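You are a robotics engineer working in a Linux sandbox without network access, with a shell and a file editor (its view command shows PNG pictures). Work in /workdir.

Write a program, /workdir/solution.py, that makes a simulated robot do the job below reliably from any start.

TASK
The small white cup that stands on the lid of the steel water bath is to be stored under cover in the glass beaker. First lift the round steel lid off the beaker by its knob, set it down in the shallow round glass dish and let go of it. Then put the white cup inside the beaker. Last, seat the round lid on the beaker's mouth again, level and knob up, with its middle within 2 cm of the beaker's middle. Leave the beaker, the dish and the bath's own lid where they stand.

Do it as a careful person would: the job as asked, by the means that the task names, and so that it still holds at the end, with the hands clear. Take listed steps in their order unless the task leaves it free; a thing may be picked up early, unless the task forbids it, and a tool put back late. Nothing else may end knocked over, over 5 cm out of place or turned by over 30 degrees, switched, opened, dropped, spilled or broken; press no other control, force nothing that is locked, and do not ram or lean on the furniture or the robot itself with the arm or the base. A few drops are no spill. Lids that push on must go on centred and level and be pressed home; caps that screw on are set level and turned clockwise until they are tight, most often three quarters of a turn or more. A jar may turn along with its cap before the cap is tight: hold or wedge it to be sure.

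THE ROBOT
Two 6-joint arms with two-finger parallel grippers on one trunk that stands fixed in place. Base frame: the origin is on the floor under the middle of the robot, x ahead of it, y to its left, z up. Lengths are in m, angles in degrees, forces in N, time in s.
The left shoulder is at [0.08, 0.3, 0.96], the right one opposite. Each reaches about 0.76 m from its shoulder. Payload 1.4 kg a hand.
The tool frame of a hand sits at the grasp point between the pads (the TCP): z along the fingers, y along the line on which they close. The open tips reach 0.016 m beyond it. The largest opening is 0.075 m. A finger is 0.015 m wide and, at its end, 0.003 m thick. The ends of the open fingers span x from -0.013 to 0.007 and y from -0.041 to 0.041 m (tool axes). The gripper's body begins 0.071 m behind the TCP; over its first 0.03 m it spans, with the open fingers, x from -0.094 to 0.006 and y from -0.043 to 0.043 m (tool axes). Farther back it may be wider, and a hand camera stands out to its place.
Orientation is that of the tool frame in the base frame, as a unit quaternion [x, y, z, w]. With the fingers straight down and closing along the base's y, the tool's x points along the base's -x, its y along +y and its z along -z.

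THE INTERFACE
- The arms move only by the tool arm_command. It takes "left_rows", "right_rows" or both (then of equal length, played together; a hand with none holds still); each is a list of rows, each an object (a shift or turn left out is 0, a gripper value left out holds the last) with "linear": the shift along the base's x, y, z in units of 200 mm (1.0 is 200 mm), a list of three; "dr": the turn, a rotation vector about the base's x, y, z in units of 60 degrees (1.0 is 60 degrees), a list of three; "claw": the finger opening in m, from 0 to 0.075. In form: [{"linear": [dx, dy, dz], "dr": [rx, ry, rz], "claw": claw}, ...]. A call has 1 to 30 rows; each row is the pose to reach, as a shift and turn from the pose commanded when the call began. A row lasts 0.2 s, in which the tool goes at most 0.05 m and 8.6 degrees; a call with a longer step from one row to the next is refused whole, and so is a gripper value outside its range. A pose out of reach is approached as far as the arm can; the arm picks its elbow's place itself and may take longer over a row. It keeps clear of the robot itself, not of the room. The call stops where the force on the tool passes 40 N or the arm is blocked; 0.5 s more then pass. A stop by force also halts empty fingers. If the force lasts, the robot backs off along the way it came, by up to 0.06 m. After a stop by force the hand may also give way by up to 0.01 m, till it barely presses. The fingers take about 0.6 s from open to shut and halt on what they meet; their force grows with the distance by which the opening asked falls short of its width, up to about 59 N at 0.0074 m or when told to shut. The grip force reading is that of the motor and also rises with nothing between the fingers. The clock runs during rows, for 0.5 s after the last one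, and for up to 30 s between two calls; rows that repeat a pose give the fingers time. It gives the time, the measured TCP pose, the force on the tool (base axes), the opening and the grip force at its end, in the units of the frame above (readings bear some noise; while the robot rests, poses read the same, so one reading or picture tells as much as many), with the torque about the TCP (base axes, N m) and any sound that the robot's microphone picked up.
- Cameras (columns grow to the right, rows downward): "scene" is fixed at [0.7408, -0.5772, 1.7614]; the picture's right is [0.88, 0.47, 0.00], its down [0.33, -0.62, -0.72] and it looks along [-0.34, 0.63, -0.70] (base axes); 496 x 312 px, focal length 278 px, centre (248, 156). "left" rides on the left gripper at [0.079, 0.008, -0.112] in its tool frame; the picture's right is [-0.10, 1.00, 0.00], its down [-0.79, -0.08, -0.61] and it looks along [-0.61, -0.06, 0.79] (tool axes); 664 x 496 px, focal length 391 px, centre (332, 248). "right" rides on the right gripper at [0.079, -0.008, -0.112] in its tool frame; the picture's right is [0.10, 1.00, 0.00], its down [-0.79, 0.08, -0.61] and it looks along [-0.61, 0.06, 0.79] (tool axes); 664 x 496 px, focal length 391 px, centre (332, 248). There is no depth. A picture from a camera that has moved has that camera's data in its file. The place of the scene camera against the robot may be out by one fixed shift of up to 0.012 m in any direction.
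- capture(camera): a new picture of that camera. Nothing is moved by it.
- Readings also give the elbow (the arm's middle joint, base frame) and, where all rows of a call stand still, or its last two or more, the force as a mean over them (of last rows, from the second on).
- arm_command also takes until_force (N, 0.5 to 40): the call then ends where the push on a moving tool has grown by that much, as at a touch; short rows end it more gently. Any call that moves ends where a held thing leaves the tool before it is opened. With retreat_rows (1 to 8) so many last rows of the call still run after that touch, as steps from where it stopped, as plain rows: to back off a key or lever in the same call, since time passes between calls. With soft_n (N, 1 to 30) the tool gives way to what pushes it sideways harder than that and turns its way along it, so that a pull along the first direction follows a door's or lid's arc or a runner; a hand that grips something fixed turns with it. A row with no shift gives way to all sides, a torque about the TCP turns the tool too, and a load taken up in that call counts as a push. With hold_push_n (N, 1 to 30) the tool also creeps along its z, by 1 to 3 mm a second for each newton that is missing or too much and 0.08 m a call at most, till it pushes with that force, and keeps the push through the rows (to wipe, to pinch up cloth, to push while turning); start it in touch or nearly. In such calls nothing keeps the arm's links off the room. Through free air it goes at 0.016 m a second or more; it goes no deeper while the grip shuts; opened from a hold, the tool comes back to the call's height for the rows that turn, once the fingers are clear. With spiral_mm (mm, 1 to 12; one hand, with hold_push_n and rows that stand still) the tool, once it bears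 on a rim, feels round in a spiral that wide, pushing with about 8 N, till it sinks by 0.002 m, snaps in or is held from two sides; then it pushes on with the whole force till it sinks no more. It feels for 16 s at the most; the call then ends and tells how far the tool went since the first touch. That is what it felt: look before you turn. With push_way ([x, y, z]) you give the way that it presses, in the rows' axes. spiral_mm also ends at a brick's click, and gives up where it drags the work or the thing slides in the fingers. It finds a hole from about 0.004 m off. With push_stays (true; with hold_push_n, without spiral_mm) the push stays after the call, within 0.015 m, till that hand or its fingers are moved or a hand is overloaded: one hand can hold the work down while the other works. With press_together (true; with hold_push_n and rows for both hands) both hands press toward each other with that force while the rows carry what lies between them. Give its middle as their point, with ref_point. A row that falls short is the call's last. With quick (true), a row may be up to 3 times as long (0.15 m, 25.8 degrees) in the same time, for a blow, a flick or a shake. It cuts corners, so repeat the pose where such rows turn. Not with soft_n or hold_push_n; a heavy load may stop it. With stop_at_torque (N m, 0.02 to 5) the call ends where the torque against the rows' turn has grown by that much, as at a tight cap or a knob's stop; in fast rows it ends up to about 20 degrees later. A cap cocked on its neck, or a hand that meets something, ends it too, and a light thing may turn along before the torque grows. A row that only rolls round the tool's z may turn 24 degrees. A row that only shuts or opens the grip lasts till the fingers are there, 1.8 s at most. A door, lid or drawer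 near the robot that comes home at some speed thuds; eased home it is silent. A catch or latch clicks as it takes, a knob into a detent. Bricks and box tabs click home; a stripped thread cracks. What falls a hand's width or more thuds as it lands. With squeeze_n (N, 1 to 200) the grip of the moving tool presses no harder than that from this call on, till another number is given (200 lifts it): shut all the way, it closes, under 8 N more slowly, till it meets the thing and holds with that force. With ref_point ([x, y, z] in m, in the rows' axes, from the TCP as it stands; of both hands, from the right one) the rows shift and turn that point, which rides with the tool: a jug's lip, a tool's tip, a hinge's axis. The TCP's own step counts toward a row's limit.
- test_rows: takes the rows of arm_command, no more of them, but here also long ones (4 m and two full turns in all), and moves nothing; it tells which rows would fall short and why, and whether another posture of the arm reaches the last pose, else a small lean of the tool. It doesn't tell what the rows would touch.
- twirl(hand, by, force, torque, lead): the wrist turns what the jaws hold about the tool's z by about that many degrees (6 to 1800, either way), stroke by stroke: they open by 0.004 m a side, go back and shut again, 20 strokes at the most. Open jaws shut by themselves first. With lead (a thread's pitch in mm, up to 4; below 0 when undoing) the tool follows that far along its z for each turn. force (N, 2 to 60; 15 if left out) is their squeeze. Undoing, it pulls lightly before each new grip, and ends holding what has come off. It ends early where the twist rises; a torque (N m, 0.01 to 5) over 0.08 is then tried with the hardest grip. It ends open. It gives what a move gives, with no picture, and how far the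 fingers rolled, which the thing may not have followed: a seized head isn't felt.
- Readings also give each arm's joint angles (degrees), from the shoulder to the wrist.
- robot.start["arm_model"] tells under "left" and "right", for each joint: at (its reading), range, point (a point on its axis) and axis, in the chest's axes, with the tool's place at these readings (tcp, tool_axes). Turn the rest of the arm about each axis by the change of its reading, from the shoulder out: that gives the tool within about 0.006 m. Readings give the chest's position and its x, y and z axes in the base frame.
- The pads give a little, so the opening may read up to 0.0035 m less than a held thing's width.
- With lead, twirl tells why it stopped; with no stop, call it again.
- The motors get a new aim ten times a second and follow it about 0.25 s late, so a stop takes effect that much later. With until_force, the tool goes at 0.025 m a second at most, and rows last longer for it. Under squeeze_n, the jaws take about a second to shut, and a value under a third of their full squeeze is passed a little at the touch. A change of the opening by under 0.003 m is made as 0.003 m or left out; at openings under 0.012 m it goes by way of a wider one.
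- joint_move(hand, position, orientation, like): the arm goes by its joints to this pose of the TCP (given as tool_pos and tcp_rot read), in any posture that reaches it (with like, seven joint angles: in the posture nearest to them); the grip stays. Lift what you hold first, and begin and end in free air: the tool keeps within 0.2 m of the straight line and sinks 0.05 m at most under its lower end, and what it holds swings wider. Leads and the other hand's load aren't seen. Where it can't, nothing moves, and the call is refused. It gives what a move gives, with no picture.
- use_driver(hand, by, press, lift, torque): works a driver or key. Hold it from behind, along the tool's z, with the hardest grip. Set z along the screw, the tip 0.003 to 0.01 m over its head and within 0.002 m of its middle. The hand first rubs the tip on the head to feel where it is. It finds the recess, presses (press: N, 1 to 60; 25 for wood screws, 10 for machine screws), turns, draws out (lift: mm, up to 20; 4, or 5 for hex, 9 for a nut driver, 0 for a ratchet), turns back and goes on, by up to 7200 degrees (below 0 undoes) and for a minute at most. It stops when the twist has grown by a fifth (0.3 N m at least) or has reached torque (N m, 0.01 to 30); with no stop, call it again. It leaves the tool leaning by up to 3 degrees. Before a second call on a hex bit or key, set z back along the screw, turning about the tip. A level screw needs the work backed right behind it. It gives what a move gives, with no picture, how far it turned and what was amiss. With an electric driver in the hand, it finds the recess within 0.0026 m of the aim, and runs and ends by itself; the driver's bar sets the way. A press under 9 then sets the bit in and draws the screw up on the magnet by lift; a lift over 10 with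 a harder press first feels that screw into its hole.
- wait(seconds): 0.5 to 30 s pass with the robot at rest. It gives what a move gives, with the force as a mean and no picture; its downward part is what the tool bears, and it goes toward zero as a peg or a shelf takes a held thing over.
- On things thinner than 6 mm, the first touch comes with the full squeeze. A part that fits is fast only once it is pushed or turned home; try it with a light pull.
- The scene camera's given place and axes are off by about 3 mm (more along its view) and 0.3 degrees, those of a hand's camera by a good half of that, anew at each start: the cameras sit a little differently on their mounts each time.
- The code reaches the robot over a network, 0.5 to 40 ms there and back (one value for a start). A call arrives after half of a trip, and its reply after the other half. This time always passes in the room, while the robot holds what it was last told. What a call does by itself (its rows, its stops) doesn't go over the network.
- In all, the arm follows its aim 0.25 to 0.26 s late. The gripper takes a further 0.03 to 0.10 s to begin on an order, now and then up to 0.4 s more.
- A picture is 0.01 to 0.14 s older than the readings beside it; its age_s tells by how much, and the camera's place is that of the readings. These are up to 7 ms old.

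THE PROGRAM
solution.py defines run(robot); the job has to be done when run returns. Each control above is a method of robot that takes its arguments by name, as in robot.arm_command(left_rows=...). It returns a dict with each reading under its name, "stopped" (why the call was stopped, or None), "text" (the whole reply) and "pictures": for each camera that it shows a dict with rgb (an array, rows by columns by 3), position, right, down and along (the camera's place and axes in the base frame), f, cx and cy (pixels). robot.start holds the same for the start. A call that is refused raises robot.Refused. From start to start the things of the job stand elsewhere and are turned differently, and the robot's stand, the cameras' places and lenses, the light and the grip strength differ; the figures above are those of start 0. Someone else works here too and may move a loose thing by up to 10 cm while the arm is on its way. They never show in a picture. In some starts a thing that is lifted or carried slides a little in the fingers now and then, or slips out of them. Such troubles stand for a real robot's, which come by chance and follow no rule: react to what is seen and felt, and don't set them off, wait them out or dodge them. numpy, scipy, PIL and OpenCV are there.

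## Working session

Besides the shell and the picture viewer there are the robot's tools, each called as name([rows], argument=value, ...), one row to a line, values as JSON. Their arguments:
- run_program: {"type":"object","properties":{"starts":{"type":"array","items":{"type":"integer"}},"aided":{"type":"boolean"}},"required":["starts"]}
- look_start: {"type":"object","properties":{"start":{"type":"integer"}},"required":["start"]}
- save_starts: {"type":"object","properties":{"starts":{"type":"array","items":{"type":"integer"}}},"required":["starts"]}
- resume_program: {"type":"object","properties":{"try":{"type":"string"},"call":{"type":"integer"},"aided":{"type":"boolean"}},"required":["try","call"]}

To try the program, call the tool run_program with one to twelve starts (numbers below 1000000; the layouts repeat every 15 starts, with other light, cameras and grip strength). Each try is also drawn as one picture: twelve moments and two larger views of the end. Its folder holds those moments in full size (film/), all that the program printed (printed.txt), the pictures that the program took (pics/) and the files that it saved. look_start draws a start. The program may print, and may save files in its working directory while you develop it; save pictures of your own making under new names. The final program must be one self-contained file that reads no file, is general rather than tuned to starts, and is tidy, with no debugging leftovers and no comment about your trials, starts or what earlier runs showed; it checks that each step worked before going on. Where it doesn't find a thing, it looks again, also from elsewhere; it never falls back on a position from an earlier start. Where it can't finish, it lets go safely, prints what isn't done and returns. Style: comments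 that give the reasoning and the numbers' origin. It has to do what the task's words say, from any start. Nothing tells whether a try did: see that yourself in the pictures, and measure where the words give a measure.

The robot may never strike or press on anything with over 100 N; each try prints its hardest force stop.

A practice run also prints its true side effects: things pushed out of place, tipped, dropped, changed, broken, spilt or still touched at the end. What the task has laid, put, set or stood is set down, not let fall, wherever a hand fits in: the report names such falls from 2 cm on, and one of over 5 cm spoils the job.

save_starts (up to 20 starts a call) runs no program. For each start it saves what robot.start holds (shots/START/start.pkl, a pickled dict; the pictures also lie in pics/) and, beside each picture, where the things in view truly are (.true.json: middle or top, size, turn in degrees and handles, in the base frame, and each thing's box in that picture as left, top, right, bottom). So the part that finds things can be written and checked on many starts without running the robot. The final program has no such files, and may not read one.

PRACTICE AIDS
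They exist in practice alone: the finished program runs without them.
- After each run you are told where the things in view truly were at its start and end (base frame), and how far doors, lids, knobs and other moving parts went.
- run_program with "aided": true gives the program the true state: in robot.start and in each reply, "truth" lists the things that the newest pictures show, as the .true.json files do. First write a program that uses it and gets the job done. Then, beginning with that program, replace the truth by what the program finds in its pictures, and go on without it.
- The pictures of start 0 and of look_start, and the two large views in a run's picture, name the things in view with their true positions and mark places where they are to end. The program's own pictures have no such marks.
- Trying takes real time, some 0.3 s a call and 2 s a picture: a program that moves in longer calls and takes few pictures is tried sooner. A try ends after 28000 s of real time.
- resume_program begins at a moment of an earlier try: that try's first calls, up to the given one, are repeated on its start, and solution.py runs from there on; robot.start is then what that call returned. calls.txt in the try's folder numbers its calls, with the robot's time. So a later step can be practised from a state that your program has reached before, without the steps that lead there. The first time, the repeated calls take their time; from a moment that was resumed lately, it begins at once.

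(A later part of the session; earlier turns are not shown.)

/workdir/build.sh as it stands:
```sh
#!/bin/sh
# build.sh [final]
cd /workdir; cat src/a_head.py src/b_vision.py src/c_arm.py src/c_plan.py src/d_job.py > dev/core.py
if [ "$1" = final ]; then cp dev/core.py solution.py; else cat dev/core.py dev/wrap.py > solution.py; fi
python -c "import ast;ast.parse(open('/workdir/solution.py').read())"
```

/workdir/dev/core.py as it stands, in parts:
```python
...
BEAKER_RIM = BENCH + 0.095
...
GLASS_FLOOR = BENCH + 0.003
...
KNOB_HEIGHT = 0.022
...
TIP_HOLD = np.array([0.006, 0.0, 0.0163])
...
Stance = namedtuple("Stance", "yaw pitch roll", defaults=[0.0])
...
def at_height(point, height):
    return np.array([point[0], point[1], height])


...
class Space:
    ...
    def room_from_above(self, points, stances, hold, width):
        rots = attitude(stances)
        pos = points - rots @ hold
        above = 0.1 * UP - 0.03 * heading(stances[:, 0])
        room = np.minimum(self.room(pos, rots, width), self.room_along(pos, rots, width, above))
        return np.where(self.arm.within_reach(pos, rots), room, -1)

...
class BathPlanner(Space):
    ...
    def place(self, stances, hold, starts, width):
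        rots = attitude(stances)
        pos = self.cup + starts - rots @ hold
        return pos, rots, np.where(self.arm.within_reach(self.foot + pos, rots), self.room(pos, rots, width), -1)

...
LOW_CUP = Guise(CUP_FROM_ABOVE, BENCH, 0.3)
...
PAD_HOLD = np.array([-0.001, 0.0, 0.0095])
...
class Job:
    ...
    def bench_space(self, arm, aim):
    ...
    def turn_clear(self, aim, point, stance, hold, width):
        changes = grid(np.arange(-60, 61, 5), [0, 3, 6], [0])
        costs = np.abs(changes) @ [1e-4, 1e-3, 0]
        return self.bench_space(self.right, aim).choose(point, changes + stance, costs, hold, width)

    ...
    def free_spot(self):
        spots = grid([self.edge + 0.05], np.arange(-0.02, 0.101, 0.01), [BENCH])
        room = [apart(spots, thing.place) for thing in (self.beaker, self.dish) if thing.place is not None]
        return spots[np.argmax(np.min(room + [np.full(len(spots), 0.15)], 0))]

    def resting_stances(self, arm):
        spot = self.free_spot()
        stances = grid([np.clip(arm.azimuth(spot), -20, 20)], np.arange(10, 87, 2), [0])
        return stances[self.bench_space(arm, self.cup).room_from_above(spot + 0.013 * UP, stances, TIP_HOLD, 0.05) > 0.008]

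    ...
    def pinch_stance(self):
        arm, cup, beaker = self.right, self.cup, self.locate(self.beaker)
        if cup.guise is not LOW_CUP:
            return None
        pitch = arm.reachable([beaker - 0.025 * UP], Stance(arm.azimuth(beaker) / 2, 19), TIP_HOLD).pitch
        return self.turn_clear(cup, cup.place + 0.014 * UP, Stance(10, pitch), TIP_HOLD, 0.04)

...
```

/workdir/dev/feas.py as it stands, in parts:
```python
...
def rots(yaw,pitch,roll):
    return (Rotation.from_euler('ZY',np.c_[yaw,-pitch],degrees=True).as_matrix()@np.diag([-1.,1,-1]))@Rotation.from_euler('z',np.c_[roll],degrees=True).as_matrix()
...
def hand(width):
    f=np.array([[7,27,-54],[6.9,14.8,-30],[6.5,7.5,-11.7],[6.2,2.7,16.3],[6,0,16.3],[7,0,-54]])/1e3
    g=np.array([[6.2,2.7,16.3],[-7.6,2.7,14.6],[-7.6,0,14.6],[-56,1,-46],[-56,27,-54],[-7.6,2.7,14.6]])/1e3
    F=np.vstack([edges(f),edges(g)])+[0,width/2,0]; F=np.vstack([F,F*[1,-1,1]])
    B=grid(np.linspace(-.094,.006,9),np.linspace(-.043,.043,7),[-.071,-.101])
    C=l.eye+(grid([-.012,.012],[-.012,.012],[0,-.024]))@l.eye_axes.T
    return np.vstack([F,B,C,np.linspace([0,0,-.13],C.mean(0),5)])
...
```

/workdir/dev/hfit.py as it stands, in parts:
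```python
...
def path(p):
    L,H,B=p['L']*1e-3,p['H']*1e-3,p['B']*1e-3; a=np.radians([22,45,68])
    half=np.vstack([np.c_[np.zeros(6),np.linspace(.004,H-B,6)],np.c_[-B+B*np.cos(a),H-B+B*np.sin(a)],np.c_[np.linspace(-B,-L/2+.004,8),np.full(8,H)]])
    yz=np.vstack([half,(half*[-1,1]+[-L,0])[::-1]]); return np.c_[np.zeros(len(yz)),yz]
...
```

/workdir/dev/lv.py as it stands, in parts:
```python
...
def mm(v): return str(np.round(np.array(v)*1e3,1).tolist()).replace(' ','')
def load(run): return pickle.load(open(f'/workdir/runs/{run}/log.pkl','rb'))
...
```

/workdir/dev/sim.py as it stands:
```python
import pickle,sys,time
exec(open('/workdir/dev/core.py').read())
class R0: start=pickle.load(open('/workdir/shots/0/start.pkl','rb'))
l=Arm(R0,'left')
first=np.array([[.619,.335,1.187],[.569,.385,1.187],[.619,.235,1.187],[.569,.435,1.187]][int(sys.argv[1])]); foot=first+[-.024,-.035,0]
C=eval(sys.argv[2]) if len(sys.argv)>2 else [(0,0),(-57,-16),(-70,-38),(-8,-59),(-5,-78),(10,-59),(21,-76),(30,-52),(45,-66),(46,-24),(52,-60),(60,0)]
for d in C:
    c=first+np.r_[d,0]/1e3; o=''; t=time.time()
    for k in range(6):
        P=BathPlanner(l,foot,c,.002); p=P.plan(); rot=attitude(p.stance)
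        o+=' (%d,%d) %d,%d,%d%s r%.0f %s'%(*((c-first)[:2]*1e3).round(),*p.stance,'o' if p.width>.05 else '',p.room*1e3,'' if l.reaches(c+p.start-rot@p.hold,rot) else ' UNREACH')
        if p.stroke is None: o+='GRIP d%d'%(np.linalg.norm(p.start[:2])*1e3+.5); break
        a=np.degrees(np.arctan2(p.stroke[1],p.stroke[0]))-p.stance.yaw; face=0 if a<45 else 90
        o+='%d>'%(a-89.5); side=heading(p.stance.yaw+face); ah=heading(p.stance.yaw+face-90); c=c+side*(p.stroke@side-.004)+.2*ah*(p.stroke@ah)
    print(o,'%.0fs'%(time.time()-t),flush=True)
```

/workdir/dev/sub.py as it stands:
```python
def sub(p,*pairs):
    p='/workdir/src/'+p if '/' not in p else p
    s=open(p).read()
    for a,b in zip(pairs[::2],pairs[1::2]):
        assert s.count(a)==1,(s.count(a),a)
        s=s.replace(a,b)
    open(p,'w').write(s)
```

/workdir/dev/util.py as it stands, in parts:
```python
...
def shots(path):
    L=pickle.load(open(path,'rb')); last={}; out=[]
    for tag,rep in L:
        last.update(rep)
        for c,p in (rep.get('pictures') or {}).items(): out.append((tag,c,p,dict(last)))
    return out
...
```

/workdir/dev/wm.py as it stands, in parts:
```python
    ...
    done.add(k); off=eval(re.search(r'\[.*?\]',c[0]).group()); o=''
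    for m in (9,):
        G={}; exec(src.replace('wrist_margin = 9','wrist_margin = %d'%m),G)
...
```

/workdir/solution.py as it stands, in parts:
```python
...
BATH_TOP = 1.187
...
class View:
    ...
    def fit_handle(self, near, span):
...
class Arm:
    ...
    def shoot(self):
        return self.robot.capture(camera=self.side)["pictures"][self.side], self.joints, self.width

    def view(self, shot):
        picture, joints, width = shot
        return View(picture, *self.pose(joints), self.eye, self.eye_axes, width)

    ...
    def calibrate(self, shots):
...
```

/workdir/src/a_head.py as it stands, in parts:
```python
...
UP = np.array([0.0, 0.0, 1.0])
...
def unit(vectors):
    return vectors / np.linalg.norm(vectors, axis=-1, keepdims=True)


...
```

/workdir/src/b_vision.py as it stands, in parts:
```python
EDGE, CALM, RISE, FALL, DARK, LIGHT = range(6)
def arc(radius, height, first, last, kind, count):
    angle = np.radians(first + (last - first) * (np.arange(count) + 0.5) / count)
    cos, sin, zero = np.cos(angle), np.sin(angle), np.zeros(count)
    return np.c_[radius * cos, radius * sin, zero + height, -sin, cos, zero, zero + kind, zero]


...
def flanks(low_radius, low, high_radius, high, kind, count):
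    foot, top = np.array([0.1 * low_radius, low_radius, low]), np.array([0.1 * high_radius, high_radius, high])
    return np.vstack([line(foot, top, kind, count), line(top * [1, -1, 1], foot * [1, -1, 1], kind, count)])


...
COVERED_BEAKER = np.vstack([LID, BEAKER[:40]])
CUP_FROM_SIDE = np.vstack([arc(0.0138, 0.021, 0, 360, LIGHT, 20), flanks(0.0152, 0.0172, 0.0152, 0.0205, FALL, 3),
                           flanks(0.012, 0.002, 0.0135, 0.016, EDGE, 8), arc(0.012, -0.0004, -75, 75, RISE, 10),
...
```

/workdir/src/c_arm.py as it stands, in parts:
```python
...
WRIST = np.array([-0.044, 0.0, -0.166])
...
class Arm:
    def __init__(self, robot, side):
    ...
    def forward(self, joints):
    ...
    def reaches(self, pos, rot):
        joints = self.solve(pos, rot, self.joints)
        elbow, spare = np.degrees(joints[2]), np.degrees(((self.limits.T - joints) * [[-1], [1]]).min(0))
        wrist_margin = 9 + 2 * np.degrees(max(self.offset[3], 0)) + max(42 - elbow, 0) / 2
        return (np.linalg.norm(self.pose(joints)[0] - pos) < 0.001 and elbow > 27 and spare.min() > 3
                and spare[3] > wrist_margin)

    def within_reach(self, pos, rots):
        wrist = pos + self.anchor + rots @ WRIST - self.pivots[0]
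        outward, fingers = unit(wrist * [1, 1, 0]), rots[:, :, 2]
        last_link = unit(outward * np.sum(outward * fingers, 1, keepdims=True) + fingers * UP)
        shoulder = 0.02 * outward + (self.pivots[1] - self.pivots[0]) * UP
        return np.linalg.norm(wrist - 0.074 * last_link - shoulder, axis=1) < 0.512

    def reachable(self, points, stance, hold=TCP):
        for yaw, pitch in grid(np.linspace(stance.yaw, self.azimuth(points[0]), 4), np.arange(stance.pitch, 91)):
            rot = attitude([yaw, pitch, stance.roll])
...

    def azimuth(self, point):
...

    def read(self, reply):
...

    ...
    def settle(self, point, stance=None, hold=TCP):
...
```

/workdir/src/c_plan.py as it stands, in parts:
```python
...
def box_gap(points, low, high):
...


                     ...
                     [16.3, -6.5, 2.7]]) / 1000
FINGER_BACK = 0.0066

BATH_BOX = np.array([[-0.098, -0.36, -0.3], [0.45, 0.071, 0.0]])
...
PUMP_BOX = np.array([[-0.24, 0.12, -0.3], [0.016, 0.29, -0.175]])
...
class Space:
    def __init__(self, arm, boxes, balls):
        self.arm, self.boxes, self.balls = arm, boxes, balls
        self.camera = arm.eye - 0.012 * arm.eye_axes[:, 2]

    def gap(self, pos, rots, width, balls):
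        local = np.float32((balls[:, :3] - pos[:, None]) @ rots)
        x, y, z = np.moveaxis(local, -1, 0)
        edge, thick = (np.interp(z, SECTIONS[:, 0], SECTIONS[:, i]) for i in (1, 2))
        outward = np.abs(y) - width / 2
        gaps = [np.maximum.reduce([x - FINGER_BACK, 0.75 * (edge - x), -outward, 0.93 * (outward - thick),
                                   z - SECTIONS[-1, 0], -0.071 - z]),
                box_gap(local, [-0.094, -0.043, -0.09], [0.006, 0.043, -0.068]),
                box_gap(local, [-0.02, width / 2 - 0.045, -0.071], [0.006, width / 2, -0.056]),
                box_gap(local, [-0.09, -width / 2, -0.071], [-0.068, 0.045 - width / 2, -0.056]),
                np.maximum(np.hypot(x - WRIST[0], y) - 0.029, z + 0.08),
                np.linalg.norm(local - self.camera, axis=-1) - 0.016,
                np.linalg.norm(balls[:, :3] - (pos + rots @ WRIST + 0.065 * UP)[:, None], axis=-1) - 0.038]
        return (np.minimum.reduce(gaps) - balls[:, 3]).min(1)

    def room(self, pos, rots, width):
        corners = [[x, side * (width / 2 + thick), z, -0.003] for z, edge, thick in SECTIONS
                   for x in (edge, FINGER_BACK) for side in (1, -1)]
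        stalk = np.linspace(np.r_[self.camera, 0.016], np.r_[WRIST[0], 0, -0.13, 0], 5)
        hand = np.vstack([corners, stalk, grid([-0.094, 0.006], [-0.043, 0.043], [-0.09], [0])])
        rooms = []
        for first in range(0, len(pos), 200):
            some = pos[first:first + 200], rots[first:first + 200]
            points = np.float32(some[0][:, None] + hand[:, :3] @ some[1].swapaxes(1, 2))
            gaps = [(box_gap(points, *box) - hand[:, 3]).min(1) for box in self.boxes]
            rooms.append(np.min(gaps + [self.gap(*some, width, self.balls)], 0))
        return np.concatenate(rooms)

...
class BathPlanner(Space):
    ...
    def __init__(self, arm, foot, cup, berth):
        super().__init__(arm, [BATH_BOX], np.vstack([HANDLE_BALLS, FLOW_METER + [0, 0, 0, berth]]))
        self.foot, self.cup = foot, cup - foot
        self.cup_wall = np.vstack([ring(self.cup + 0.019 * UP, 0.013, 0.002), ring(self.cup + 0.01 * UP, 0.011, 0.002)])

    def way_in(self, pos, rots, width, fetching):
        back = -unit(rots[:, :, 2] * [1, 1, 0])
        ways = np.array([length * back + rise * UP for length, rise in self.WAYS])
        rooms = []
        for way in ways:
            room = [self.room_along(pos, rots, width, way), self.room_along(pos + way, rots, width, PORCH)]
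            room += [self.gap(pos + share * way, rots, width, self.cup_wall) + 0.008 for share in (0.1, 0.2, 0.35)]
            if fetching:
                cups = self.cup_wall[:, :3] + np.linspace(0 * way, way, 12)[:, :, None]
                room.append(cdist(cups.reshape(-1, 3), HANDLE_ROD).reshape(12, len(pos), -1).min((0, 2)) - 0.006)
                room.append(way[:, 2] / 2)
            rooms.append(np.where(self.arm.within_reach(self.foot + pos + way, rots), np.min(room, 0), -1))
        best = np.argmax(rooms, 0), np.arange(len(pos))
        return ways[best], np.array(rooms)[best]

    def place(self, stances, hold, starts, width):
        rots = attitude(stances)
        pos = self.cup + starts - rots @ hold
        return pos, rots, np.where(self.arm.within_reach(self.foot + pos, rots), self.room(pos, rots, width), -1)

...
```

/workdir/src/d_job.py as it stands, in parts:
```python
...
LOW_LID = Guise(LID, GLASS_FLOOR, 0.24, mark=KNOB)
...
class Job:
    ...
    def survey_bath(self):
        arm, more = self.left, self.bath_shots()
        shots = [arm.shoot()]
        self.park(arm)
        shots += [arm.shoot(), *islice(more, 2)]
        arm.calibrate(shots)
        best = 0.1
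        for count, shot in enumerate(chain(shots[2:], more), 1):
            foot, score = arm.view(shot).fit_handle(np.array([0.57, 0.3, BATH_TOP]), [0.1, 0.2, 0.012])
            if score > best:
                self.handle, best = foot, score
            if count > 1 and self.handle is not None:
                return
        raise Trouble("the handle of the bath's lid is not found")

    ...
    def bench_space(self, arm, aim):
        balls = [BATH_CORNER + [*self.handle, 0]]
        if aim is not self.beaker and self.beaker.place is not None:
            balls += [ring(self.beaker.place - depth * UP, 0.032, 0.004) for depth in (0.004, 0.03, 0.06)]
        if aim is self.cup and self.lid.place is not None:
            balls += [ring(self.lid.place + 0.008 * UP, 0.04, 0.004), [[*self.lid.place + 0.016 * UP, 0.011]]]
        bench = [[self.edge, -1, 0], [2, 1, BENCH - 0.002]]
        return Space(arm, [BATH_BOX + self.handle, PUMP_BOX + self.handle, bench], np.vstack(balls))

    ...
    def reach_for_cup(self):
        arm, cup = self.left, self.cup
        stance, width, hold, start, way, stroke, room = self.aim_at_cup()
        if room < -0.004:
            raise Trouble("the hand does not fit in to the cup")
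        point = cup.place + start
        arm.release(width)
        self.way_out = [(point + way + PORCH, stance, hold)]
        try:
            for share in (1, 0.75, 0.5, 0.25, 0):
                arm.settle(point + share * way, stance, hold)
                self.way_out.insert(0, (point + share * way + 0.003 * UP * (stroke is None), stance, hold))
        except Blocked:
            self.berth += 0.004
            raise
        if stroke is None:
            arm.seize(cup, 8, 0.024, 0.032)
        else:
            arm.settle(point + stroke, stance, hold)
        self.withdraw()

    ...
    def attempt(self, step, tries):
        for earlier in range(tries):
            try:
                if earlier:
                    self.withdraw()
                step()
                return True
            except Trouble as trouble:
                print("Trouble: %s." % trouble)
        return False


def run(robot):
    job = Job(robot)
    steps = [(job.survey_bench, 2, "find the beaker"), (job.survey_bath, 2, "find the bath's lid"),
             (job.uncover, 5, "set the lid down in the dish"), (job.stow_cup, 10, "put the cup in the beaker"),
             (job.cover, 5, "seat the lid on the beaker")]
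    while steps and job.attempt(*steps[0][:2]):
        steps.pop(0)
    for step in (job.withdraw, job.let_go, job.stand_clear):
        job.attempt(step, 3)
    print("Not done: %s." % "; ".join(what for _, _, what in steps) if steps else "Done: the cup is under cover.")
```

```bash
cd /workdir; cat > /tmp/e.py <<'E'
exec(open('dev/sub.py').read())
sub('b_vision.py' if 'CUP_FROM_SIDE = ' in open('src/b_vision.py').read() else 'a_head.py',
'CUP_FROM_SIDE = np.vstack([arc(0.0138, 0.021, 0, 360, LIGHT, 20), flanks(0.0152, 0.0172, 0.0152, 0.0205, FALL, 3),',
'CUP_FROM_SIDE = np.vstack([arc(0.0138, 0.021, 0, 360, LIGHT, 12), flanks(0.0152, 0.0172, 0.0152, 0.0205, EDGE, 3),')
sub('c_arm.py','''        wrist_margin = 9 + 2 * np.degrees(max(self.offset[3], 0)) + max(42 - elbow, 0) / 2
''','''        stretch = np.interp(elbow, [27, 42, 70], [2.5, 1, 0])
        wrist_margin = 6 + np.degrees(max(self.offset[3], 0)) * (1 + min(stretch, 1)) + 4 * stretch
''','''    def within_reach(self, pos, rots):
        wrist = pos + self.anchor + rots @ WRIST - self.pivots[0]
        outward, fingers = unit(wrist * [1, 1, 0]), rots[:, :, 2]
        last_link = unit(outward * np.sum(outward * fingers, 1, keepdims=True) + fingers * UP)
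        shoulder = 0.02 * outward + (self.pivots[1] - self.pivots[0]) * UP
        return np.linalg.norm(wrist - 0.074 * last_link - shoulder, axis=1) < 0.512
''','''    def wrists(self, pos, rots):
        wrist = pos + self.anchor + rots @ WRIST - self.pivots[0]
        outward, fingers = unit(wrist * [1, 1, 0]), rots[:, :, 2]
        return wrist, outward, unit(outward * np.sum(outward * fingers, 1, keepdims=True) + fingers * UP)

    def within_reach(self, pos, rots):
        wrist, outward, last_link = self.wrists(pos, rots)
        shoulder = 0.02 * outward + (self.pivots[1] - self.pivots[0]) * UP
        return np.linalg.norm(wrist - 0.074 * last_link - shoulder, axis=1) < 0.512
''')
sub('c_plan.py','''    def __init__(self, arm, boxes, balls):
        self.arm, self.boxes, self.balls = arm, boxes, balls
        self.camera = arm.eye - 0.012 * arm.eye_axes[:, 2]
''','''    def __init__(self, arm, boxes, balls, origin=np.zeros(3)):
        self.arm, self.boxes, self.balls, self.origin = arm, boxes, balls, origin
        self.camera = arm.eye - 0.012 * arm.eye_axes[:, 2]

    def motors(self, pos, rots):
        _, outward, last_link = self.arm.wrists(self.origin + pos, rots)
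        return pos + rots @ WRIST + 0.065 * np.cross(last_link, np.cross(UP, outward))
''','''np.linalg.norm(balls[:, :3] - (pos + rots @ WRIST + 0.065 * UP)[:, None], axis=-1) - 0.038]''',
'''np.linalg.norm(balls[:, :3] - self.motors(pos, rots)[:, None], axis=-1) - MOTOR_RADIUS]''',
'''            gaps = [(box_gap(points, *box) - hand[:, 3]).min(1) for box in self.boxes]
''','''            gaps = [(box_gap(points, *box) - hand[:, 3]).min(1) for box in self.boxes]
            gaps += [box_gap(self.motors(*some), *box) - MOTOR_RADIUS for box in self.boxes]
''','''FINGER_BACK = 0.0066
''','''FINGER_BACK, MOTOR_RADIUS = 0.0066, 0.038
''','''FLOW_METER + [0, 0, 0, berth]]))
        self.foot, self.cup = foot, cup - foot
''','''FLOW_METER + [0, 0, 0, berth]]), foot)
        self.cup = cup - foot
''','self.arm.within_reach(self.foot + pos + way, rots)','self.arm.within_reach(self.origin + pos + way, rots)',
'self.arm.within_reach(self.foot + pos, rots)','self.arm.within_reach(self.origin + pos, rots)')
sub('d_job.py','''        try:
            for share in (1, 0.75, 0.5, 0.25, 0):
                arm.settle(point + share * way, stance, hold)
                self.way_out.insert(0, (point + share * way + 0.003 * UP * (stroke is None), stance, hold))
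        except Blocked:
            self.berth += 0.004
            raise
''','''        for share in (1, 0.75, 0.5, 0.25, 0):
            arm.settle(point + share * way, stance, hold)
            self.way_out.insert(0, (point + share * way + 0.003 * UP * (stroke is None), stance, hold))
''','''                print("Trouble: %s." % trouble)
''','''                print("Trouble: %s." % trouble)
                if isinstance(trouble, Blocked):
                    self.berth += 0.004
''','''        return Space(arm, [BATH_BOX + self.handle, PUMP_BOX + self.handle, bench], np.vstack(balls))''',
'''        fixtures = [box + self.handle + [[-self.berth], [self.berth]] for box in (BATH_BOX, PUMP_BOX)]
        return Space(arm, fixtures + [bench], np.vstack(balls))''','(job.stow_cup, 10,','(job.stow_cup, 12,')
E
python /tmp/e.py; ./build.sh; sed -i "s/for m in (9,)/for m in (6,)/; s/wrist_margin = 9/wrist_margin = 6/" dev/wm.py; python dev/wm.py | sort -n; python dev/sim.py 0; python dev/sim.py 1 "[(0,0),(-57,-16),(-70,-38),(10,-59),(30,-52),(46,-24)]"
```

```text
0 [594.6,-173.4] 0.0  | p31 e32 w66, look p39 e27 w68
1 [464.4,-189.7] -3.31  | p19 e67 w69, look p24 e53 w79
2 [515.4,-160.6] 1.44  | p19 e47 w72, look p28 e42 w74
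3 [556.3,-232.2] 3.94  | p21 e42 w70, look p31 e42 w68
4 [516.4,-91.9] 0.94  | p23 e37 w73, look p33 e38 w71
5 [529.5,-106.3] 0.56  | p24 e37 w72, look p33 e33 w73
6 [454.8,-244.3] -1.5  | p19 e77 w64, look p21 e58 w79
7 [513.1,-388.6] 0.75  | p19 e54 w70, look p26 e43 w76
8 [519.7,-133.9] 1.94  | p20 e41 w73, look p30 e40 w72
9 [503.5,-116.6] 1.25  | p20 e44 w73, look p30 e43 w72
10 [468.3,-143.0] 0.88  | p19 e66 w65, look p24 e52 w76
11 [418.0,-173.5] 2.19  | p19 e85 w59, look p19 e64 w77
12 [524.1,-301.3] 0.12  | p19 e50 w72, look p27 e43 w76
13 [467.2,-88.1] 1.38  | p19 e58 w68, look p26 e47 w75
 (0,0) -21,82,4 r11 GRIP d7 1s
 (-57,-16) -12,60,0 r12 GRIP d7 1s
 (-70,-38) 0,58,0 r12 GRIP d7 1s
 (-8,-59) 8,76,90o r8 -89> (32,-53) 0,78,90o r5 0> (32,-33) -56,84,30 r4 0> (42,-27) -44,78,30 r5 0> (53,-15) -36,80,30 r6 25> (58,-6) -21,78,20 r2 GRIP d7 12s
 (-5,-78) 12,76,90o r7 -89> (26,-71) 0,72,90o r5 0> (26,-31) -52,84,20 r2 0> (36,-24) -40,86,20 r5 0> (46,-12) -32,86,20 r7 25> (50,-2) -21,80,20 r3 GRIP d7 15s
 (10,-59) 8,72,90o r8 -89> (30,-56) 0,74,90o r5 0> (30,-32) -56,84,30 r3 0> (40,-26) -44,80,30 r5 0> (51,-14) -32,86,20 r5 25> (55,-4) -18,76,16 r2 GRIP d7 14s
 (21,-76) -8,72,90o r6 0> (26,-40) 0,72,90o r6 0> (26,-32) -52,88,20 r3 0> (35,-25) -40,84,20 r4 0> (46,-13) -36,82,30 r7 25> (51,-3) -24,80,24 r3 GRIP d7 11s
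 (30,-52) 0,74,90o r5 0> (30,-32) -48,80,20 r3 0> (39,-24) -40,84,20 r6 0> (47,-15) -36,78,30 r7 25> (52,-5) -24,76,24 r2 GRIP d7 8s
 (45,-66) -12,78,90o r5 12> (47,-51) -8,80,90o r1 0> (49,-39) -48,84,20 r4 0> (61,-28) -44,80,30 r5 0> (72,-17) -24,80,20 r1 GRIP d7 8s
 (46,-24) -44,80,30 r6 25> (52,-16) -36,80,30 r6 25> (57,-6) -21,78,20 r2 GRIP d7 5s
 (52,-60) -12,82,90o r-0 0> (54,-52) -56,88,20 r-1 25> (67,-41) -52,86,30 r-1 25> (80,-28) -27,82,16 r-0 GRIP d7 5s
 (60,0) -15,76,20 r3 GRIP d7 2s
 (0,0) -21,82,4 r11 GRIP d7 1s
 (-57,-16) -12,58,0 r12 GRIP d7 1s
 (-70,-38) 0,52,0 r12 GRIP d7 1s
 (10,-59) 8,72,90o r8 -89> (30,-56) 0,74,90o r5 0> (30,-32) -48,80,20 r3 0> (39,-24) -40,72,30 r5 0> (49,-12) -28,80,20 r4 25> (54,1) -15,70,24 r3 GRIP d7 10s
 (30,-52) 0,74,90o r5 0> (30,-32) -48,80,20 r3 0> (39,-24) -40,72,30 r5 0> (49,-12) -24,70,20 r1 GRIP d7 7s
 (46,-24) -40,74,30 r6 0> (56,-12) -24,74,20 r1 GRIP d7 3s
```

```bash
cd /workdir; cat > dev/jobs.py <<'E'
import sys,glob,re; sys.path.insert(0,'/workdir/dev')
from lv import *
def job_of(L):
    class R0: start=L[0][1]
    J=Job(R0)
    for a in (J.left,J.right):
        c=[e[2] for e in L if e[0]=='note' and 'calib '+a.side in e[2]][0]; off,eye=[np.array(eval(x)) for x in re.findall(r'\[.*?\]',c)]
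        a.eye=a.eye+eye/1e3; a.offset=np.r_[0,0,0,np.radians(off)]; a.anchor=a.forward(a.home+a.offset)[0]-a.forward(a.home)[0]; a.joints=np.radians([0,10,70,50,90,0.])
    J.edge=float([e[2] for e in L if e[0]=='note' and e[2].startswith('edge')][0].split()[1])
    J.handle=[e[4][0] for e in L if e[0]=='fit_handle'][1]
    J.beaker.place=[e[4][0] for e in L if e[0]=='track' and e[2]=='COVERED_BEAKER'][0]
    J.dish.place=[e[4][0] for e in L if e[0]=='track' and e[2]=='DISH'][0]
    return J
def layouts():
    done={}
    for f in sorted(glob.glob('/workdir/runs/0[2-9][0-9]*/log.pkl'))[::-1]:
        k=int(f.split('/')[-2].split('start')[1])%15
        if k in done: continue
        try: done[k]=job_of(pickle.load(open(f,'rb')))
        except IndexError: pass
    return dict(sorted(done.items()))
if __name__=='__main__':
    fm=lambda s:s and '(%d,%d)'%(s.yaw,s.pitch)
    for k,J in layouts().items():
        a=J.right; o=[]
        for at,target,aim in ((J.beaker.place,J.dish,J.beaker),(at_height(J.dish.place,GLASS_FLOOR),J.beaker,J.lid)):
            J.lid.place=at
            s=a.reachable([at_height(p,BEAKER_RIM+.047) for p in (at,target.place)],Stance(a.azimuth(at)/2,32),PAD_HOLD)
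            t=J.turn_clear(aim,at+KNOB_HEIGHT*UP,s,PAD_HOLD,.05); o+=[fm(s),fm(t),'|']
        J.cup.place=J.free_spot(); J.cup.guise=LOW_CUP; p=J.pinch_stance(); r=J.resting_stances(J.left); r2=J.resting_stances(J.right)
        s=p._replace(yaw=a.azimuth(J.beaker.place)/2)
        room=J.bench_space(a,J.beaker).room_from_above(J.beaker.place-.035*UP,np.array([s]),TIP_HOLD,.02)
        print(k,*o,'spot',mm(J.cup.place[:2]),'pinch',fm(p),'rest L',r[[0,-1],1],'R',r2[[0,-1],1],'lower',fm(s),mm(room))
E
python dev/jobs.py
```

```text
0 (6,38) (6,38) | (2,38) (2,38) | spot [416.0,-20.0] pinch (10,31) rest L [22.0 86.0] R [26.0 86.0] lower (6,31) [65.5]
1 (7,32) (7,32) | (-7,32) (-7,32) | spot [414.0,-20.0] pinch (5,22) rest L [24.0 86.0] R [28.0 86.0] lower (7,22) [65.9]
2 (8,32) (8,32) | (-3,32) (-3,32) | spot [414.0,-20.0] pinch (0,22) rest L [24.0 86.0] R [28.0 86.0] lower (8,22) [49.5]
3 (3,32) (3,32) | (-4,32) (-4,32) | spot [414.0,-20.0] pinch (0,24) rest L [26.0 86.0] R [30.0 86.0] lower (3,24) [63.7]
4 (12,32) (12,32) | (8,32) (8,32) | spot [364.0,-20.0] pinch (10,23) rest L [26.0 86.0] R [20.0 86.0] lower (12,23) [22.5]
5 (11,32) (11,32) | (5,32) (5,32) | spot [364.0,-20.0] pinch (10,24) rest L [10.0 86.0] R [20.0 86.0] lower (11,24) [66.1]
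6 (4,38) (4,38) | (-2,38) (-2,38) | spot [414.0,-20.0] pinch (0,22) rest L [24.0 86.0] R [28.0 86.0] lower (4,22) [66.1]
7 (-5,32) (-5,32) | (-13,32) (-13,32) | spot [412.0,-20.0] pinch (10,25) rest L [30.0 86.0] R [24.0 86.0] lower (-5,25) [63.8]Traceback (most recent call last):
  File "/workdir/dev/jobs.py", line 31, in <module>
    s=p._replace(yaw=a.azimuth(J.beaker.place)/2)
      ^^^^^^^^^^
AttributeError: 'NoneType' object has no attribute '_replace'
```

```bash
cd /workdir; cat > dev/mot.py <<'E'
import sys; sys.path.insert(0,'/workdir/dev')
from jobs import *
CY={**{k:(.619,.335) for k in (0,1,2,3,6,8,10)},7:(.619,.235),**{k:(.569,.385) for k in (4,9,14)},5:(.569,.435),13:(.569,.435),11:(.569,.285),12:(.569,.285)}
for f in sorted(glob.glob('/workdir/runs/03[3-9]*/log.pkl')):
    run=f.split('/')[-2]; k=int(run.split('start')[1])%15; L=pickle.load(open(f,'rb'))
    try: J=job_of(L)
    except IndexError: continue
    foot=np.r_[CY[k],1.187]+[-.024,-.035,0]; o=[]
    for e in L:
        if e[0]=='move':
            S=Space(getattr(J,e[1]),[],None); m=S.motors(e[4][None],e[5][None]); g=box_gap(m,*(BATH_BOX+foot))[0]-MOTOR_RADIUS
            o.append((g,e[1][0],e[8].split('<')[-1],np.linalg.norm(e[2]-e[4])))
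    o.sort(); print(run,'handle err',mm(J.handle-foot),' '.join('%.0f%s:%s(%.0f)'%(g*1e3,s,w[:8],m*1e3) for g,s,w,m in o[:(14 if '74' in run else 2)]))
E
python dev/mot.py
```

```text
034_start63 handle err [-0.1,2.8,-1.1] 7r:approach(1) 8r:pinch_cu(4)
034_start68 handle err [-59.8,8.9,-3.8] 5r:pinch_cu(2) 5r:pinch_cu(2)
034_start69 handle err [-0.4,4.2,1.1] 17r:approach(2) 19r:approach(1)
034_start70 handle err [0.2,3.7,1.5] 6r:approach(3) 7r:approach(1)
034_start73 handle err [-1.7,0.4,0.9] 11r:approach(1) 12r:approach(3)
034_start75 handle err [2.1,2.6,-0.0] 32r:pinch_cu(4) 32r:approach(3)
034_start78 handle err [-1.1,4.1,-0.3] 14r:pinch_cu(2) 15r:pinch_cu(2)
034_start80 handle err [-3.1,-2.0,-0.3] 27r:approach(1) 28r:pinch_cu(2)
035_start108 handle err [-2.7,4.5,2.1] 42r:pinch_cu(1) 43r:stow_cup(2)
035_start71 handle err [2.9,149.9,5.5] 4r:stow_cup(1) 5r:lower_cu(0)
035_start72 handle err [3.4,152.3,8.2] 14r:pinch_cu(3) 15r:approach(1)
035_start74 handle err [-1.8,-3.6,-0.6] -8l:approach(28) -8l:approach(27) -8l:approach(30) -8l:approach(28) -8l:approach(32) -8l:approach(23) -8l:approach(25) -7l:approach(22) -7l:approach(29) -4l:approach(6) -3l:approach(6) -2l:approach(2) -2l:approach(3) -1l:approach(2)
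035_start76 handle err [-1.4,2.9,1.5] 7r:approach(1) 8r:pinch_cu(2)
035_start77 handle err [-1.8,4.2,-0.3] 16r:approach(1) 16r:pinch_cu(6)
035_start78 handle err [-0.2,3.9,-0.3] 16r:approach(2) 16r:approach(3)
035_start93 handle err [-7.7,8.3,0.2] 6r:pinch_cu(3) 7r:pinch_cu(1)
```

```bash
cd /workdir; sed -i 's/FINGER_BACK, MOTOR_RADIUS = 0.0066, 0.038/FINGER_BACK, MOTOR_RADIUS = 0.0066, 0.034/' src/c_plan.py; ./build.sh; sed -i "s/J.handle=\[e\[4\]\[0\] for e in L if e\[0\]=='fit_handle'\]\[1\]/J.handle=[e[4][0] for e in L if e[0]=='fit_handle' and 'survey' not in e[5]][0]/" dev/jobs.py; python dev/jobs.py; cat > dev/surv.py <<'E'
import sys; sys.path.insert(0,'/workdir/dev')
from lv import *
import glob
CY={**{k:(.619,.335) for k in (0,1,2,3,6,8,10)},7:(.619,.235),**{k:(.569,.385) for k in (4,9,14)},5:(.569,.435),13:(.569,.435),11:(.569,.285),12:(.569,.285)}
for f in sorted(glob.glob('/workdir/runs/%s*/log.pkl'%sys.argv[1])):
    run=f.split('/')[-2]; k=int(run.split('start')[1])%15; L=pickle.load(open(f,'rb')); foot=np.r_[CY[k],1.187]+[-.024,-.035,0]
    R=[e[4] for e in L if e[0]=='fit_handle' and 'survey' in e[5]]
    if any(np.linalg.norm(r[0]-foot)>.012 or r[1]<.13 for r in R): print(k,run,*['%.2f%s'%(r[1],((r[0]-foot)*1e3).round().astype(int).tolist()) for r in R])
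E
python dev/surv.py '0[23]'
```

```text
0 (6,38) (6,38) | (2,38) (2,38) | spot [416.0,-20.0] pinch (10,31) rest L [22.0 86.0] R [26.0 86.0] lower (6,31) [65.4]
1 (7,32) (7,32) | (-7,32) (-7,32) | spot [414.0,-20.0] pinch (0,19) rest L [22.0 86.0] R [28.0 86.0] lower (7,19) [66.0]
2 (8,32) (8,32) | (-3,32) (-3,32) | spot [414.0,-20.0] pinch (0,22) rest L [24.0 86.0] R [28.0 86.0] lower (8,22) [50.3]
3 (3,32) (3,32) | (-4,32) (-4,32) | spot [414.0,-20.0] pinch (5,21) rest L [22.0 86.0] R [26.0 86.0] lower (3,21) [63.7]
4 (12,32) (12,32) | (8,32) (8,32) | spot [364.0,-20.0] pinch (10,23) rest L [24.0 86.0] R [18.0 86.0] lower (12,23) [24.6]
5 (11,32) (11,32) | (5,32) (5,32) | spot [364.0,-20.0] pinch (10,24) rest L [10.0 86.0] R [18.0 86.0] lower (11,24) [66.1]
6 (4,38) (4,38) | (-2,38) (-2,38) | spot [414.0,-20.0] pinch (5,22) rest L [22.0 86.0] R [28.0 86.0] lower (4,22) [66.1]
7 (-5,32) (-5,32) | (-13,32) (-13,32) | spot [412.0,-20.0] pinch (10,19) rest L [20.0 86.0] R [20.0 86.0] lower (-5,19) [63.9]
8 (9,33) (9,33) | (0,33) (0,33) | spot [414.0,-20.0] pinch (0,20) rest L [22.0 86.0] R [28.0 86.0] lower (9,20) [19.5]
9 (11,32) (11,32) | (7,32) (7,32) | spot [364.0,-20.0] pinch (10,20) rest L [24.0 86.0] R [18.0 86.0] lower (11,20) [52.7]
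10 (10,32) (10,32) | (0,32) (0,32) | spot [414.0,0.0] pinch (10,19) rest L [22.0 86.0] R [22.0 86.0] lower (10,19) [27.6]
11 (9,32) (-5,32) | (-7,32) (-7,32) | spot [364.0,-20.0] pinch (5,19) rest L [26.0 86.0] R [26.0 86.0] lower (9,19) [9.6]
12 (0,32) (0,32) | (-10,32) (-10,32) | spot [364.0,-20.0] pinch (5,19) rest L [22.0 86.0] R [22.0 86.0] lower (0,19) [64.1]
13 (13,32) (13,32) | (-3,32) (-3,32) | spot [366.0,30.0] pinch (10,19) rest L [26.0 86.0] R [20.0 86.0] lower (13,19) [64.3]
14 (11,32) (11,32) | (-2,32) (-2,32) | spot [364.0,0.0] pinch (-5,19) rest L [24.0 86.0] R [24.0 86.0] lower (11,19) [65.3]
1 020_start1 0.14[16, 147, 0] 0.17[0, 4, 0]
2 020_start2 0.14[-13, 4, 2] 0.18[1, 3, 0]
11 022_start11 0.18[-4, 3, -3] 0.14[-8, 153, 5]
2 022_start2 0.18[-14, 3, 3] 0.17[-1, 4, 0]
3 022_start3 0.11[-9, 139, 4] 0.18[-2, 4, -1]
12 024_start12 0.22[-4, 1, 1] 0.11[-25, 11, 5]
12 025_start12 0.19[-13, 7, 1] 0.11[-7, 155, 8]
1 028_start61 0.11[15, 146, 0] 0.15[0, 3, -1]
2 028_start62 0.14[3, -4, -2] 0.17[-8, 9, 2]
3 028_start63 0.16[-8, 3, 0] 0.16[-11, 9, 0]
4 028_start64 0.14[-22, -6, 3] 0.18[-4, 1, -2]
7 028_start67 0.18[-9, 6, 2] 0.10[-14, 159, 2]
8 034_start68 0.17[-4, 2, 2] 0.11[-60, 9, -4]
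3 035_start108 0.10[-88, -193, 2] 0.18[-3, 4, 2]
11 035_start71 0.14[-5, 3, 0] 0.12[3, 150, 6]
12 035_start72 0.18[-3, 3, 2] 0.12[3, 152, 8]
```

```bash
cd /workdir; cat > /tmp/e.py <<'E'
exec(open('dev/sub.py').read())
sub('d_job.py','''        shots += [arm.shoot(), *islice(more, 2)]
        arm.calibrate(shots)
        best = 0.1
        for count, shot in enumerate(chain(shots[2:], more), 1):
            foot, score = arm.view(shot).fit_handle(np.array([0.57, 0.3, BATH_TOP]), [0.1, 0.2, 0.012])
            if score > best:
                self.handle, best = foot, score
            if count > 1 and self.handle is not None:
                return
''','''        shots += [arm.shoot(), *islice(more, 3)]
        arm.calibrate(shots)
        fits = []
        for shot in chain(shots[2:], more):
            fits.append(arm.view(shot).fit_handle(np.array([0.57, 0.3, BATH_TOP]), [0.1, 0.2, 0.012]))
            feet, scores = map(np.array, zip(*fits))
            votes = max((cdist(feet, feet) < 0.03) * np.maximum(scores, 0), key=sum)
            if len(fits) > 2 and np.count_nonzero(votes) > 1 and votes.sum() > 0.22:
                self.handle = np.average(feet, 0, votes)
                return
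''')
E
python /tmp/e.py; cat > dev/resume.py <<'E'
"""resume.py RUN CALL STATE: builds a solution.py that goes on from that call. STATE: python run on job J before the remaining steps"""
import sys,os; sys.path.insert(0,'/workdir/dev')
os.system('/workdir/build.sh')
from jobs import *
L=load(sys.argv[1]); J=job_of(L); n=int(sys.argv[2]); st=dict(L[0][1])
st={k:v for k,v in st.items() if k not in('text','truth')}
st['pictures']={s:{k:np.array(v).tolist() for k,v in st['pictures'][s].items() if k!='rgb'} for s in('left','right')}
h='''
_ST=%r
def _run(robot):
    class R0: start=_ST
    J=Job(R0)
    for a,eye,off,anchor in zip((J.left,J.right),%r,%r,%r):
        a.robot=robot; a.eye,a.offset,a.anchor=map(np.array,(eye,off,anchor)); a.read(robot.start)
        y,p,r=Rotation.from_matrix(a.rot).as_euler('ZYZ',degrees=True); a.stance=Stance(y,180-p,r) if p<175 else Stance(0,0)
    J.edge=%r; J.handle=np.array(%r); J.beaker.place=np.array(%r); J.dish.place=np.array(%r)
    J.lid.place=at_height(J.dish.place,GLASS_FLOOR); J.lid.guise=LOW_LID
    %s
    for step in [(J.stow_cup,12),(J.cover,5)]:
        if not J.attempt(*step): print('NOT DONE'); break
    else: print('done')
    for step in (J.withdraw, J.let_go, J.stand_clear): J.attempt(step, 3)
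'''%(st,*[[getattr(a,k).tolist() for a in (J.left,J.right)] for k in('eye','offset','anchor')],J.edge,J.handle.tolist(),J.beaker.place.tolist(),J.dish.place.tolist(),sys.argv[3])
open('/workdir/solution.py','a').write(h)
E
python dev/resume.py 035_start74 94 "J.cup.guise=LOW_CUP; J.cup.place=None"; sed -n 92,97p runs/035_start74/calls.txt | cut -c1-150; python -c "
import ast;ast.parse(open('/workdir/solution.py').read())"; grep -o "array(" solution.py | wc -l; tail -14 solution.py | cut -c1-200
```

```text
92 118.7 s arm_command
93 120.1 s arm_command
94 122.0 s arm_command
95 124.4 s arm_command
96 124.4 s capture
97 126.8 s arm_command
42
_ST={'stopped': None, 'clock': 0.0, 'left_tool_pos': [0.3051, 0.2442, 1.0339], 'left_tcp_rot': [-0.002, 1.0, -0.003, 0.017], 'left_wrist_force': [0.0, -0.2, 0.1], 'left_moment': [0.02, -0.03, 0.02], '
def _run(robot):
    class R0: start=_ST
    J=Job(R0)
    for a,eye,off,anchor in zip((J.left,J.right),[[0.08137157320293413, 0.007223664921240362, -0.11258246303633028], [0.07780713729135931, -0.005799060151578648, -0.11022352405070046]],[[0.0, 0.0, 0.0
        a.robot=robot; a.eye,a.offset,a.anchor=map(np.array,(eye,off,anchor)); a.read(robot.start)
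        y,p,r=Rotation.from_matrix(a.rot).as_euler('ZYZ',degrees=True); a.stance=Stance(y,180-p,r) if p<175 else Stance(0,0)
    J.edge=0.314; J.handle=np.array([0.543446091487402, 0.34617785853298844, 1.185925411541468]); J.beaker.place=np.array([0.38631599917650516, -0.15650946769927532, 0.9954982316504095]); J.dish.place
    J.lid.place=at_height(J.dish.place,GLASS_FLOOR); J.lid.guise=LOW_LID
    J.cup.guise=LOW_CUP; J.cup.place=None
    for step in [(J.stow_cup,12),(J.cover,5)]:
        if not J.attempt(*step): print('NOT DONE'); break
    else: print('done')
    for step in (J.withdraw, J.let_go, J.stand_clear): J.attempt(step, 3)
```

resume_program(try="035_start74", call=94, aided=true)

```text
start 74: the program ran to its end; ended at 282 s after 81 calls; force stops 0; side effects: weigh cup is still touched; picture: runs/036_start74/film.png
truly, at the start (base frame, m): plug middle [0.387, -0.158, 1.008], turned 116.0 degrees; petri dish middle [0.472, -0.335, 0.907], turned 102.0 degrees; small white cup middle [0.569, 0.385, 1.198], turned -90.0 degrees; lab beaker middle [0.388, -0.16, 0.947], turned 116.0 degrees; steel bath lid middle [0.565, 0.21, 1.207], turned -90.0 degrees; air pump middle [0.433, 0.554, 0.949], turned -15.0 degrees; rotameter valve middle [0.56, 0.453, 1.288], turned to 0.0 degrees (shut 0.0, open 270.0)
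truly, at the end (base frame, m): plug middle [0.473, -0.335, 0.917], turned 102.0 degrees; petri dish middle [0.472, -0.335, 0.907], turned 102.0 degrees; small white cup middle [0.283, 0.306, 1.134], turned -145.0 degrees; lab beaker middle [0.388, -0.159, 0.947], turned 116.0 degrees; steel bath lid middle [0.565, 0.21, 1.207], turned -90.0 degrees; rotameter valve middle [0.56, 0.453, 1.288], turned to 0.0 degrees (shut 0.0, open 270.0)
truly, parts that move: rotameter valve turns from 0 (shut) to 270 (open) degrees: 0 at the start, 0 to 0 on the way, 0 at the end; lower boss thumb screw turns from 0 (shut) to 180 (open) degrees: -0 at the start, -0 to -0 on the way, -0 at the end; warming bath switch turns from -10 (shut) to 10 (open) degrees: 10 at the start, 10 to 10 on the way, 10 at the end; lower boss wing screw turns from 0 (shut) to 180 (open) degrees: 0 at the start, 0 to 0 on the way, 0 at the end; warming bath temperature knob turns from 0 (shut) to 270 (open) degrees: 98 at the start, 98 to 98 on the way, 98 at the end; air pump knob turns from 0 (shut) to 270 (open) degrees: 0 at the start, 0 to 0 on the way, 0 at the end; centre boss thumb screw turns from 0 (shut) to 180 (open) degrees: -0 at the start, -0 to -0 on the way, -0 at the end; centre boss wing screw turns from 0 (shut) to 180 (open) degrees: 0 at the start, 0 to 0 on the way, 0 at the end
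Trouble: out of the left arm's reach.
Trouble: out of the left arm's reach.
Trouble: out of the left arm's reach.
Trouble: out of the left arm's reach.
Trouble: out of the left arm's reach.
Trouble: out of the left arm's reach.
Trouble: out of the left arm's reach.
Trouble: out of the left arm's reach.
Trouble: out of the left arm's reach.
Trouble: out of the left arm's reach.
Trouble: out of the left arm's reach.
Trouble: out of the left arm's reach.
NOT DONE
Trouble: out of the left arm's reach.
Trouble: out of the left arm's reach.
Trouble: out of the left arm's reach.
```

```bash
cd /workdir; python dev/lv.py 036_start74 160 290 -m | cut -c1-150 | grep -v "search CUP" | head -70
```

```text
162s #32 l to [259.1,299.8,1070.5] err [0.4,-0.2,0.4] p39 w49.5 bench_shots
164s #33 l to [259.1,132.7,1070.0] err [0.0,-0.9,-0.2] p17 w49.5 bench_shots
164s #34 choose left [-16, 8, 105] stow_cup
195s #35 left claw 0.044 -> 0.0455 0.1
199s #36 l to [259.1,155.8,1070.1] err [0.2,-0.3,-0.5] p19 w45.5 approach
200s #37 l to [342.0,155.5,1064.3] err [0.4,-0.5,-1.0] p13 w45.5 approach
202s #38 l to [342.8,155.3,967.4] err [-0.6,0.3,2.0] p8 w45.5 approach
   axis [-0.0, -0.0, -1.0] tilt 180 202s #39 track CUP_BAS 0.38 err [0.5,-4.8,-2.2] chg [-1.8,-15.5,0.5]
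204s #40 l to [369.8,131.4,944.9] err [-1.1,1.3,-2.0] p8 w45.5 approach
205s #41 l to [369.8,131.4,944.9] err [0.7,0.1,0.7] p8 w45.5 approach
   axis [-0.0, -0.0, -1.0] tilt 180 205s #42 track CUP_BAS 0.33 err [-0.3,-6.5,-0.1] chg [-0.8,-1.7,2.0]
206s #43 l to [369.0,129.7,930.0] err [0.6,-0.3,1.4] p8 w45.5 stow_cup
207s #44 l to [369.0,129.7,925.0] err [0.0,-0.2,0.4] p8 w45.5 shift_cup
209s #45 left claw 0.0 -> 0.0265 10.5
212s #46 l to [340.2,137.9,1025.4] err [0.2,0.3,-1.2] p8 w26.5 shift_cup
217s #47 l to [336.9,0.9,1019.8] err [0.9,-0.3,1.8] p86 w26.2 set_down
218s #48 l to [359.9,0.9,1019.7] err [-1.9,1.0,-4.3] p86 w26.2 set_down
219s #49 l to [359.9,0.9,930.4] err [-0.3,-0.5,2.5] p86 w26.2 set_down
219s #49 TROUBLE out of the left arm's reach reachable<go<carry
221s #50 l to [340.7,7.2,1055.0] err [0.4,-0.4,-0.6] p86 w26.2 attempt
223s #51 l to [359.9,0.9,930.4] err [0.6,-0.5,2.4] p86 w26.2 set_down
223s #51 TROUBLE out of the left arm's reach reachable<go<carry
225s #52 l to [341.7,7.2,1055.0] err [-0.2,0.6,-1.3] p86 w26.2 attempt
227s #53 l to [359.9,0.9,930.4] err [-0.3,0.5,0.7] p86 w26.0 set_down
227s #53 TROUBLE out of the left arm's reach reachable<go<carry
229s #54 l to [340.8,8.2,1055.0] err [0.5,-0.6,-0.5] p86 w26.0 attempt
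230s #55 l to [359.9,0.9,930.4] err [-0.1,0.1,0.6] p86 w26.0 set_down
230s #55 TROUBLE out of the left arm's reach reachable<go<carry
233s #56 l to [341.0,7.8,1055.0] err [0.4,0.0,-0.2] p86 w26.0 attempt
234s #57 l to [359.9,0.9,930.4] err [0.0,-0.4,0.7] p86 w26.0 set_down
234s #57 TROUBLE out of the left arm's reach reachable<go<carry
236s #58 l to [341.1,7.3,1055.0] err [0.4,0.6,-0.8] p86 w25.5 attempt
238s #59 l to [359.9,0.9,930.4] err [-0.7,-0.2,1.9] p86 w25.5 set_down
238s #59 TROUBLE out of the left arm's reach reachable<go<carry
240s #60 l to [340.4,7.6,1055.0] err [-0.2,0.3,-2.5] p86 w25.5 attempt
242s #61 l to [359.9,0.9,930.4] err [0.1,-0.2,2.0] p86 w25.5 set_down
242s #61 TROUBLE out of the left arm's reach reachable<go<carry
244s #62 l to [341.2,7.5,1055.0] err [0.6,-0.2,-1.1] p86 w25.5 attempt
246s #63 l to [359.9,0.9,930.4] err [-0.3,0.6,2.2] p86 w25.5 set_down
246s #63 TROUBLE out of the left arm's reach reachable<go<carry
248s #64 l to [340.8,8.3,1055.0] err [0.2,0.2,-1.3] p86 w25.5 attempt
250s #65 l to [359.9,0.9,930.4] err [-1.1,0.4,1.3] p86 w25.5 set_down
250s #65 TROUBLE out of the left arm's reach reachable<go<carry
252s #66 l to [340.0,8.2,1055.0] err [-0.0,-0.3,-1.9] p86 w25.5 attempt
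254s #67 l to [359.9,0.9,930.4] err [0.4,-0.7,1.9] p86 w25.5 set_down
254s #67 TROUBLE out of the left arm's reach reachable<go<carry
256s #68 l to [341.5,7.0,1055.0] err [0.2,0.6,-2.8] p86 w25.0 attempt
257s #69 l to [359.9,0.9,930.4] err [-0.9,0.1,1.7] p86 w25.0 set_down
257s #69 TROUBLE out of the left arm's reach reachable<go<carry
260s #70 l to [340.2,7.8,1055.0] err [1.0,-0.2,-1.9] p86 w25.0 attempt
261s #71 l to [359.9,0.9,930.4] err [0.6,-1.0,2.0] p86 w25.0 set_down
261s #71 TROUBLE out of the left arm's reach reachable<go<carry
263s #72 l to [341.7,6.7,1055.0] err [-0.3,0.5,-1.9] p86 w24.5 attempt
265s #73 l to [359.9,0.9,930.4] err [-0.7,-0.0,1.9] p86 w24.5 set_down
265s #73 TROUBLE out of the left arm's reach reachable<go<carry
267s #74 l to [340.4,7.7,1055.0] err [0.7,0.5,-0.5] p86 w24.5 attempt
269s #75 l to [359.9,0.9,930.4] err [0.4,-1.3,2.6] p86 w24.3 set_down
269s #75 TROUBLE out of the left arm's reach reachable<go<carry
271s #76 l to [341.5,6.4,1055.0] err [-0.6,0.4,-1.9] p86 w24.3 attempt
273s #77 l to [359.9,0.9,930.4] err [0.3,-0.0,1.3] p86 w24.3 set_down
273s #77 TROUBLE out of the left arm's reach reachable<go<carry
274s #78 l to [360.2,0.9,1055.0] err [0.2,0.3,-1.8] p86 w24.3 park
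277s #79 l to [270.0,0.9,1055.0] err [0.4,1.3,0.0] p45 w24.3 park
279s #80 l to [270.0,299.8,1150.0] err [-0.1,0.3,-0.5] p45 w24.3 park
282s #81 r to [270.0,-300.2,1150.0] err [-0.3,1.0,-0.4] p45 w4.0 park
```

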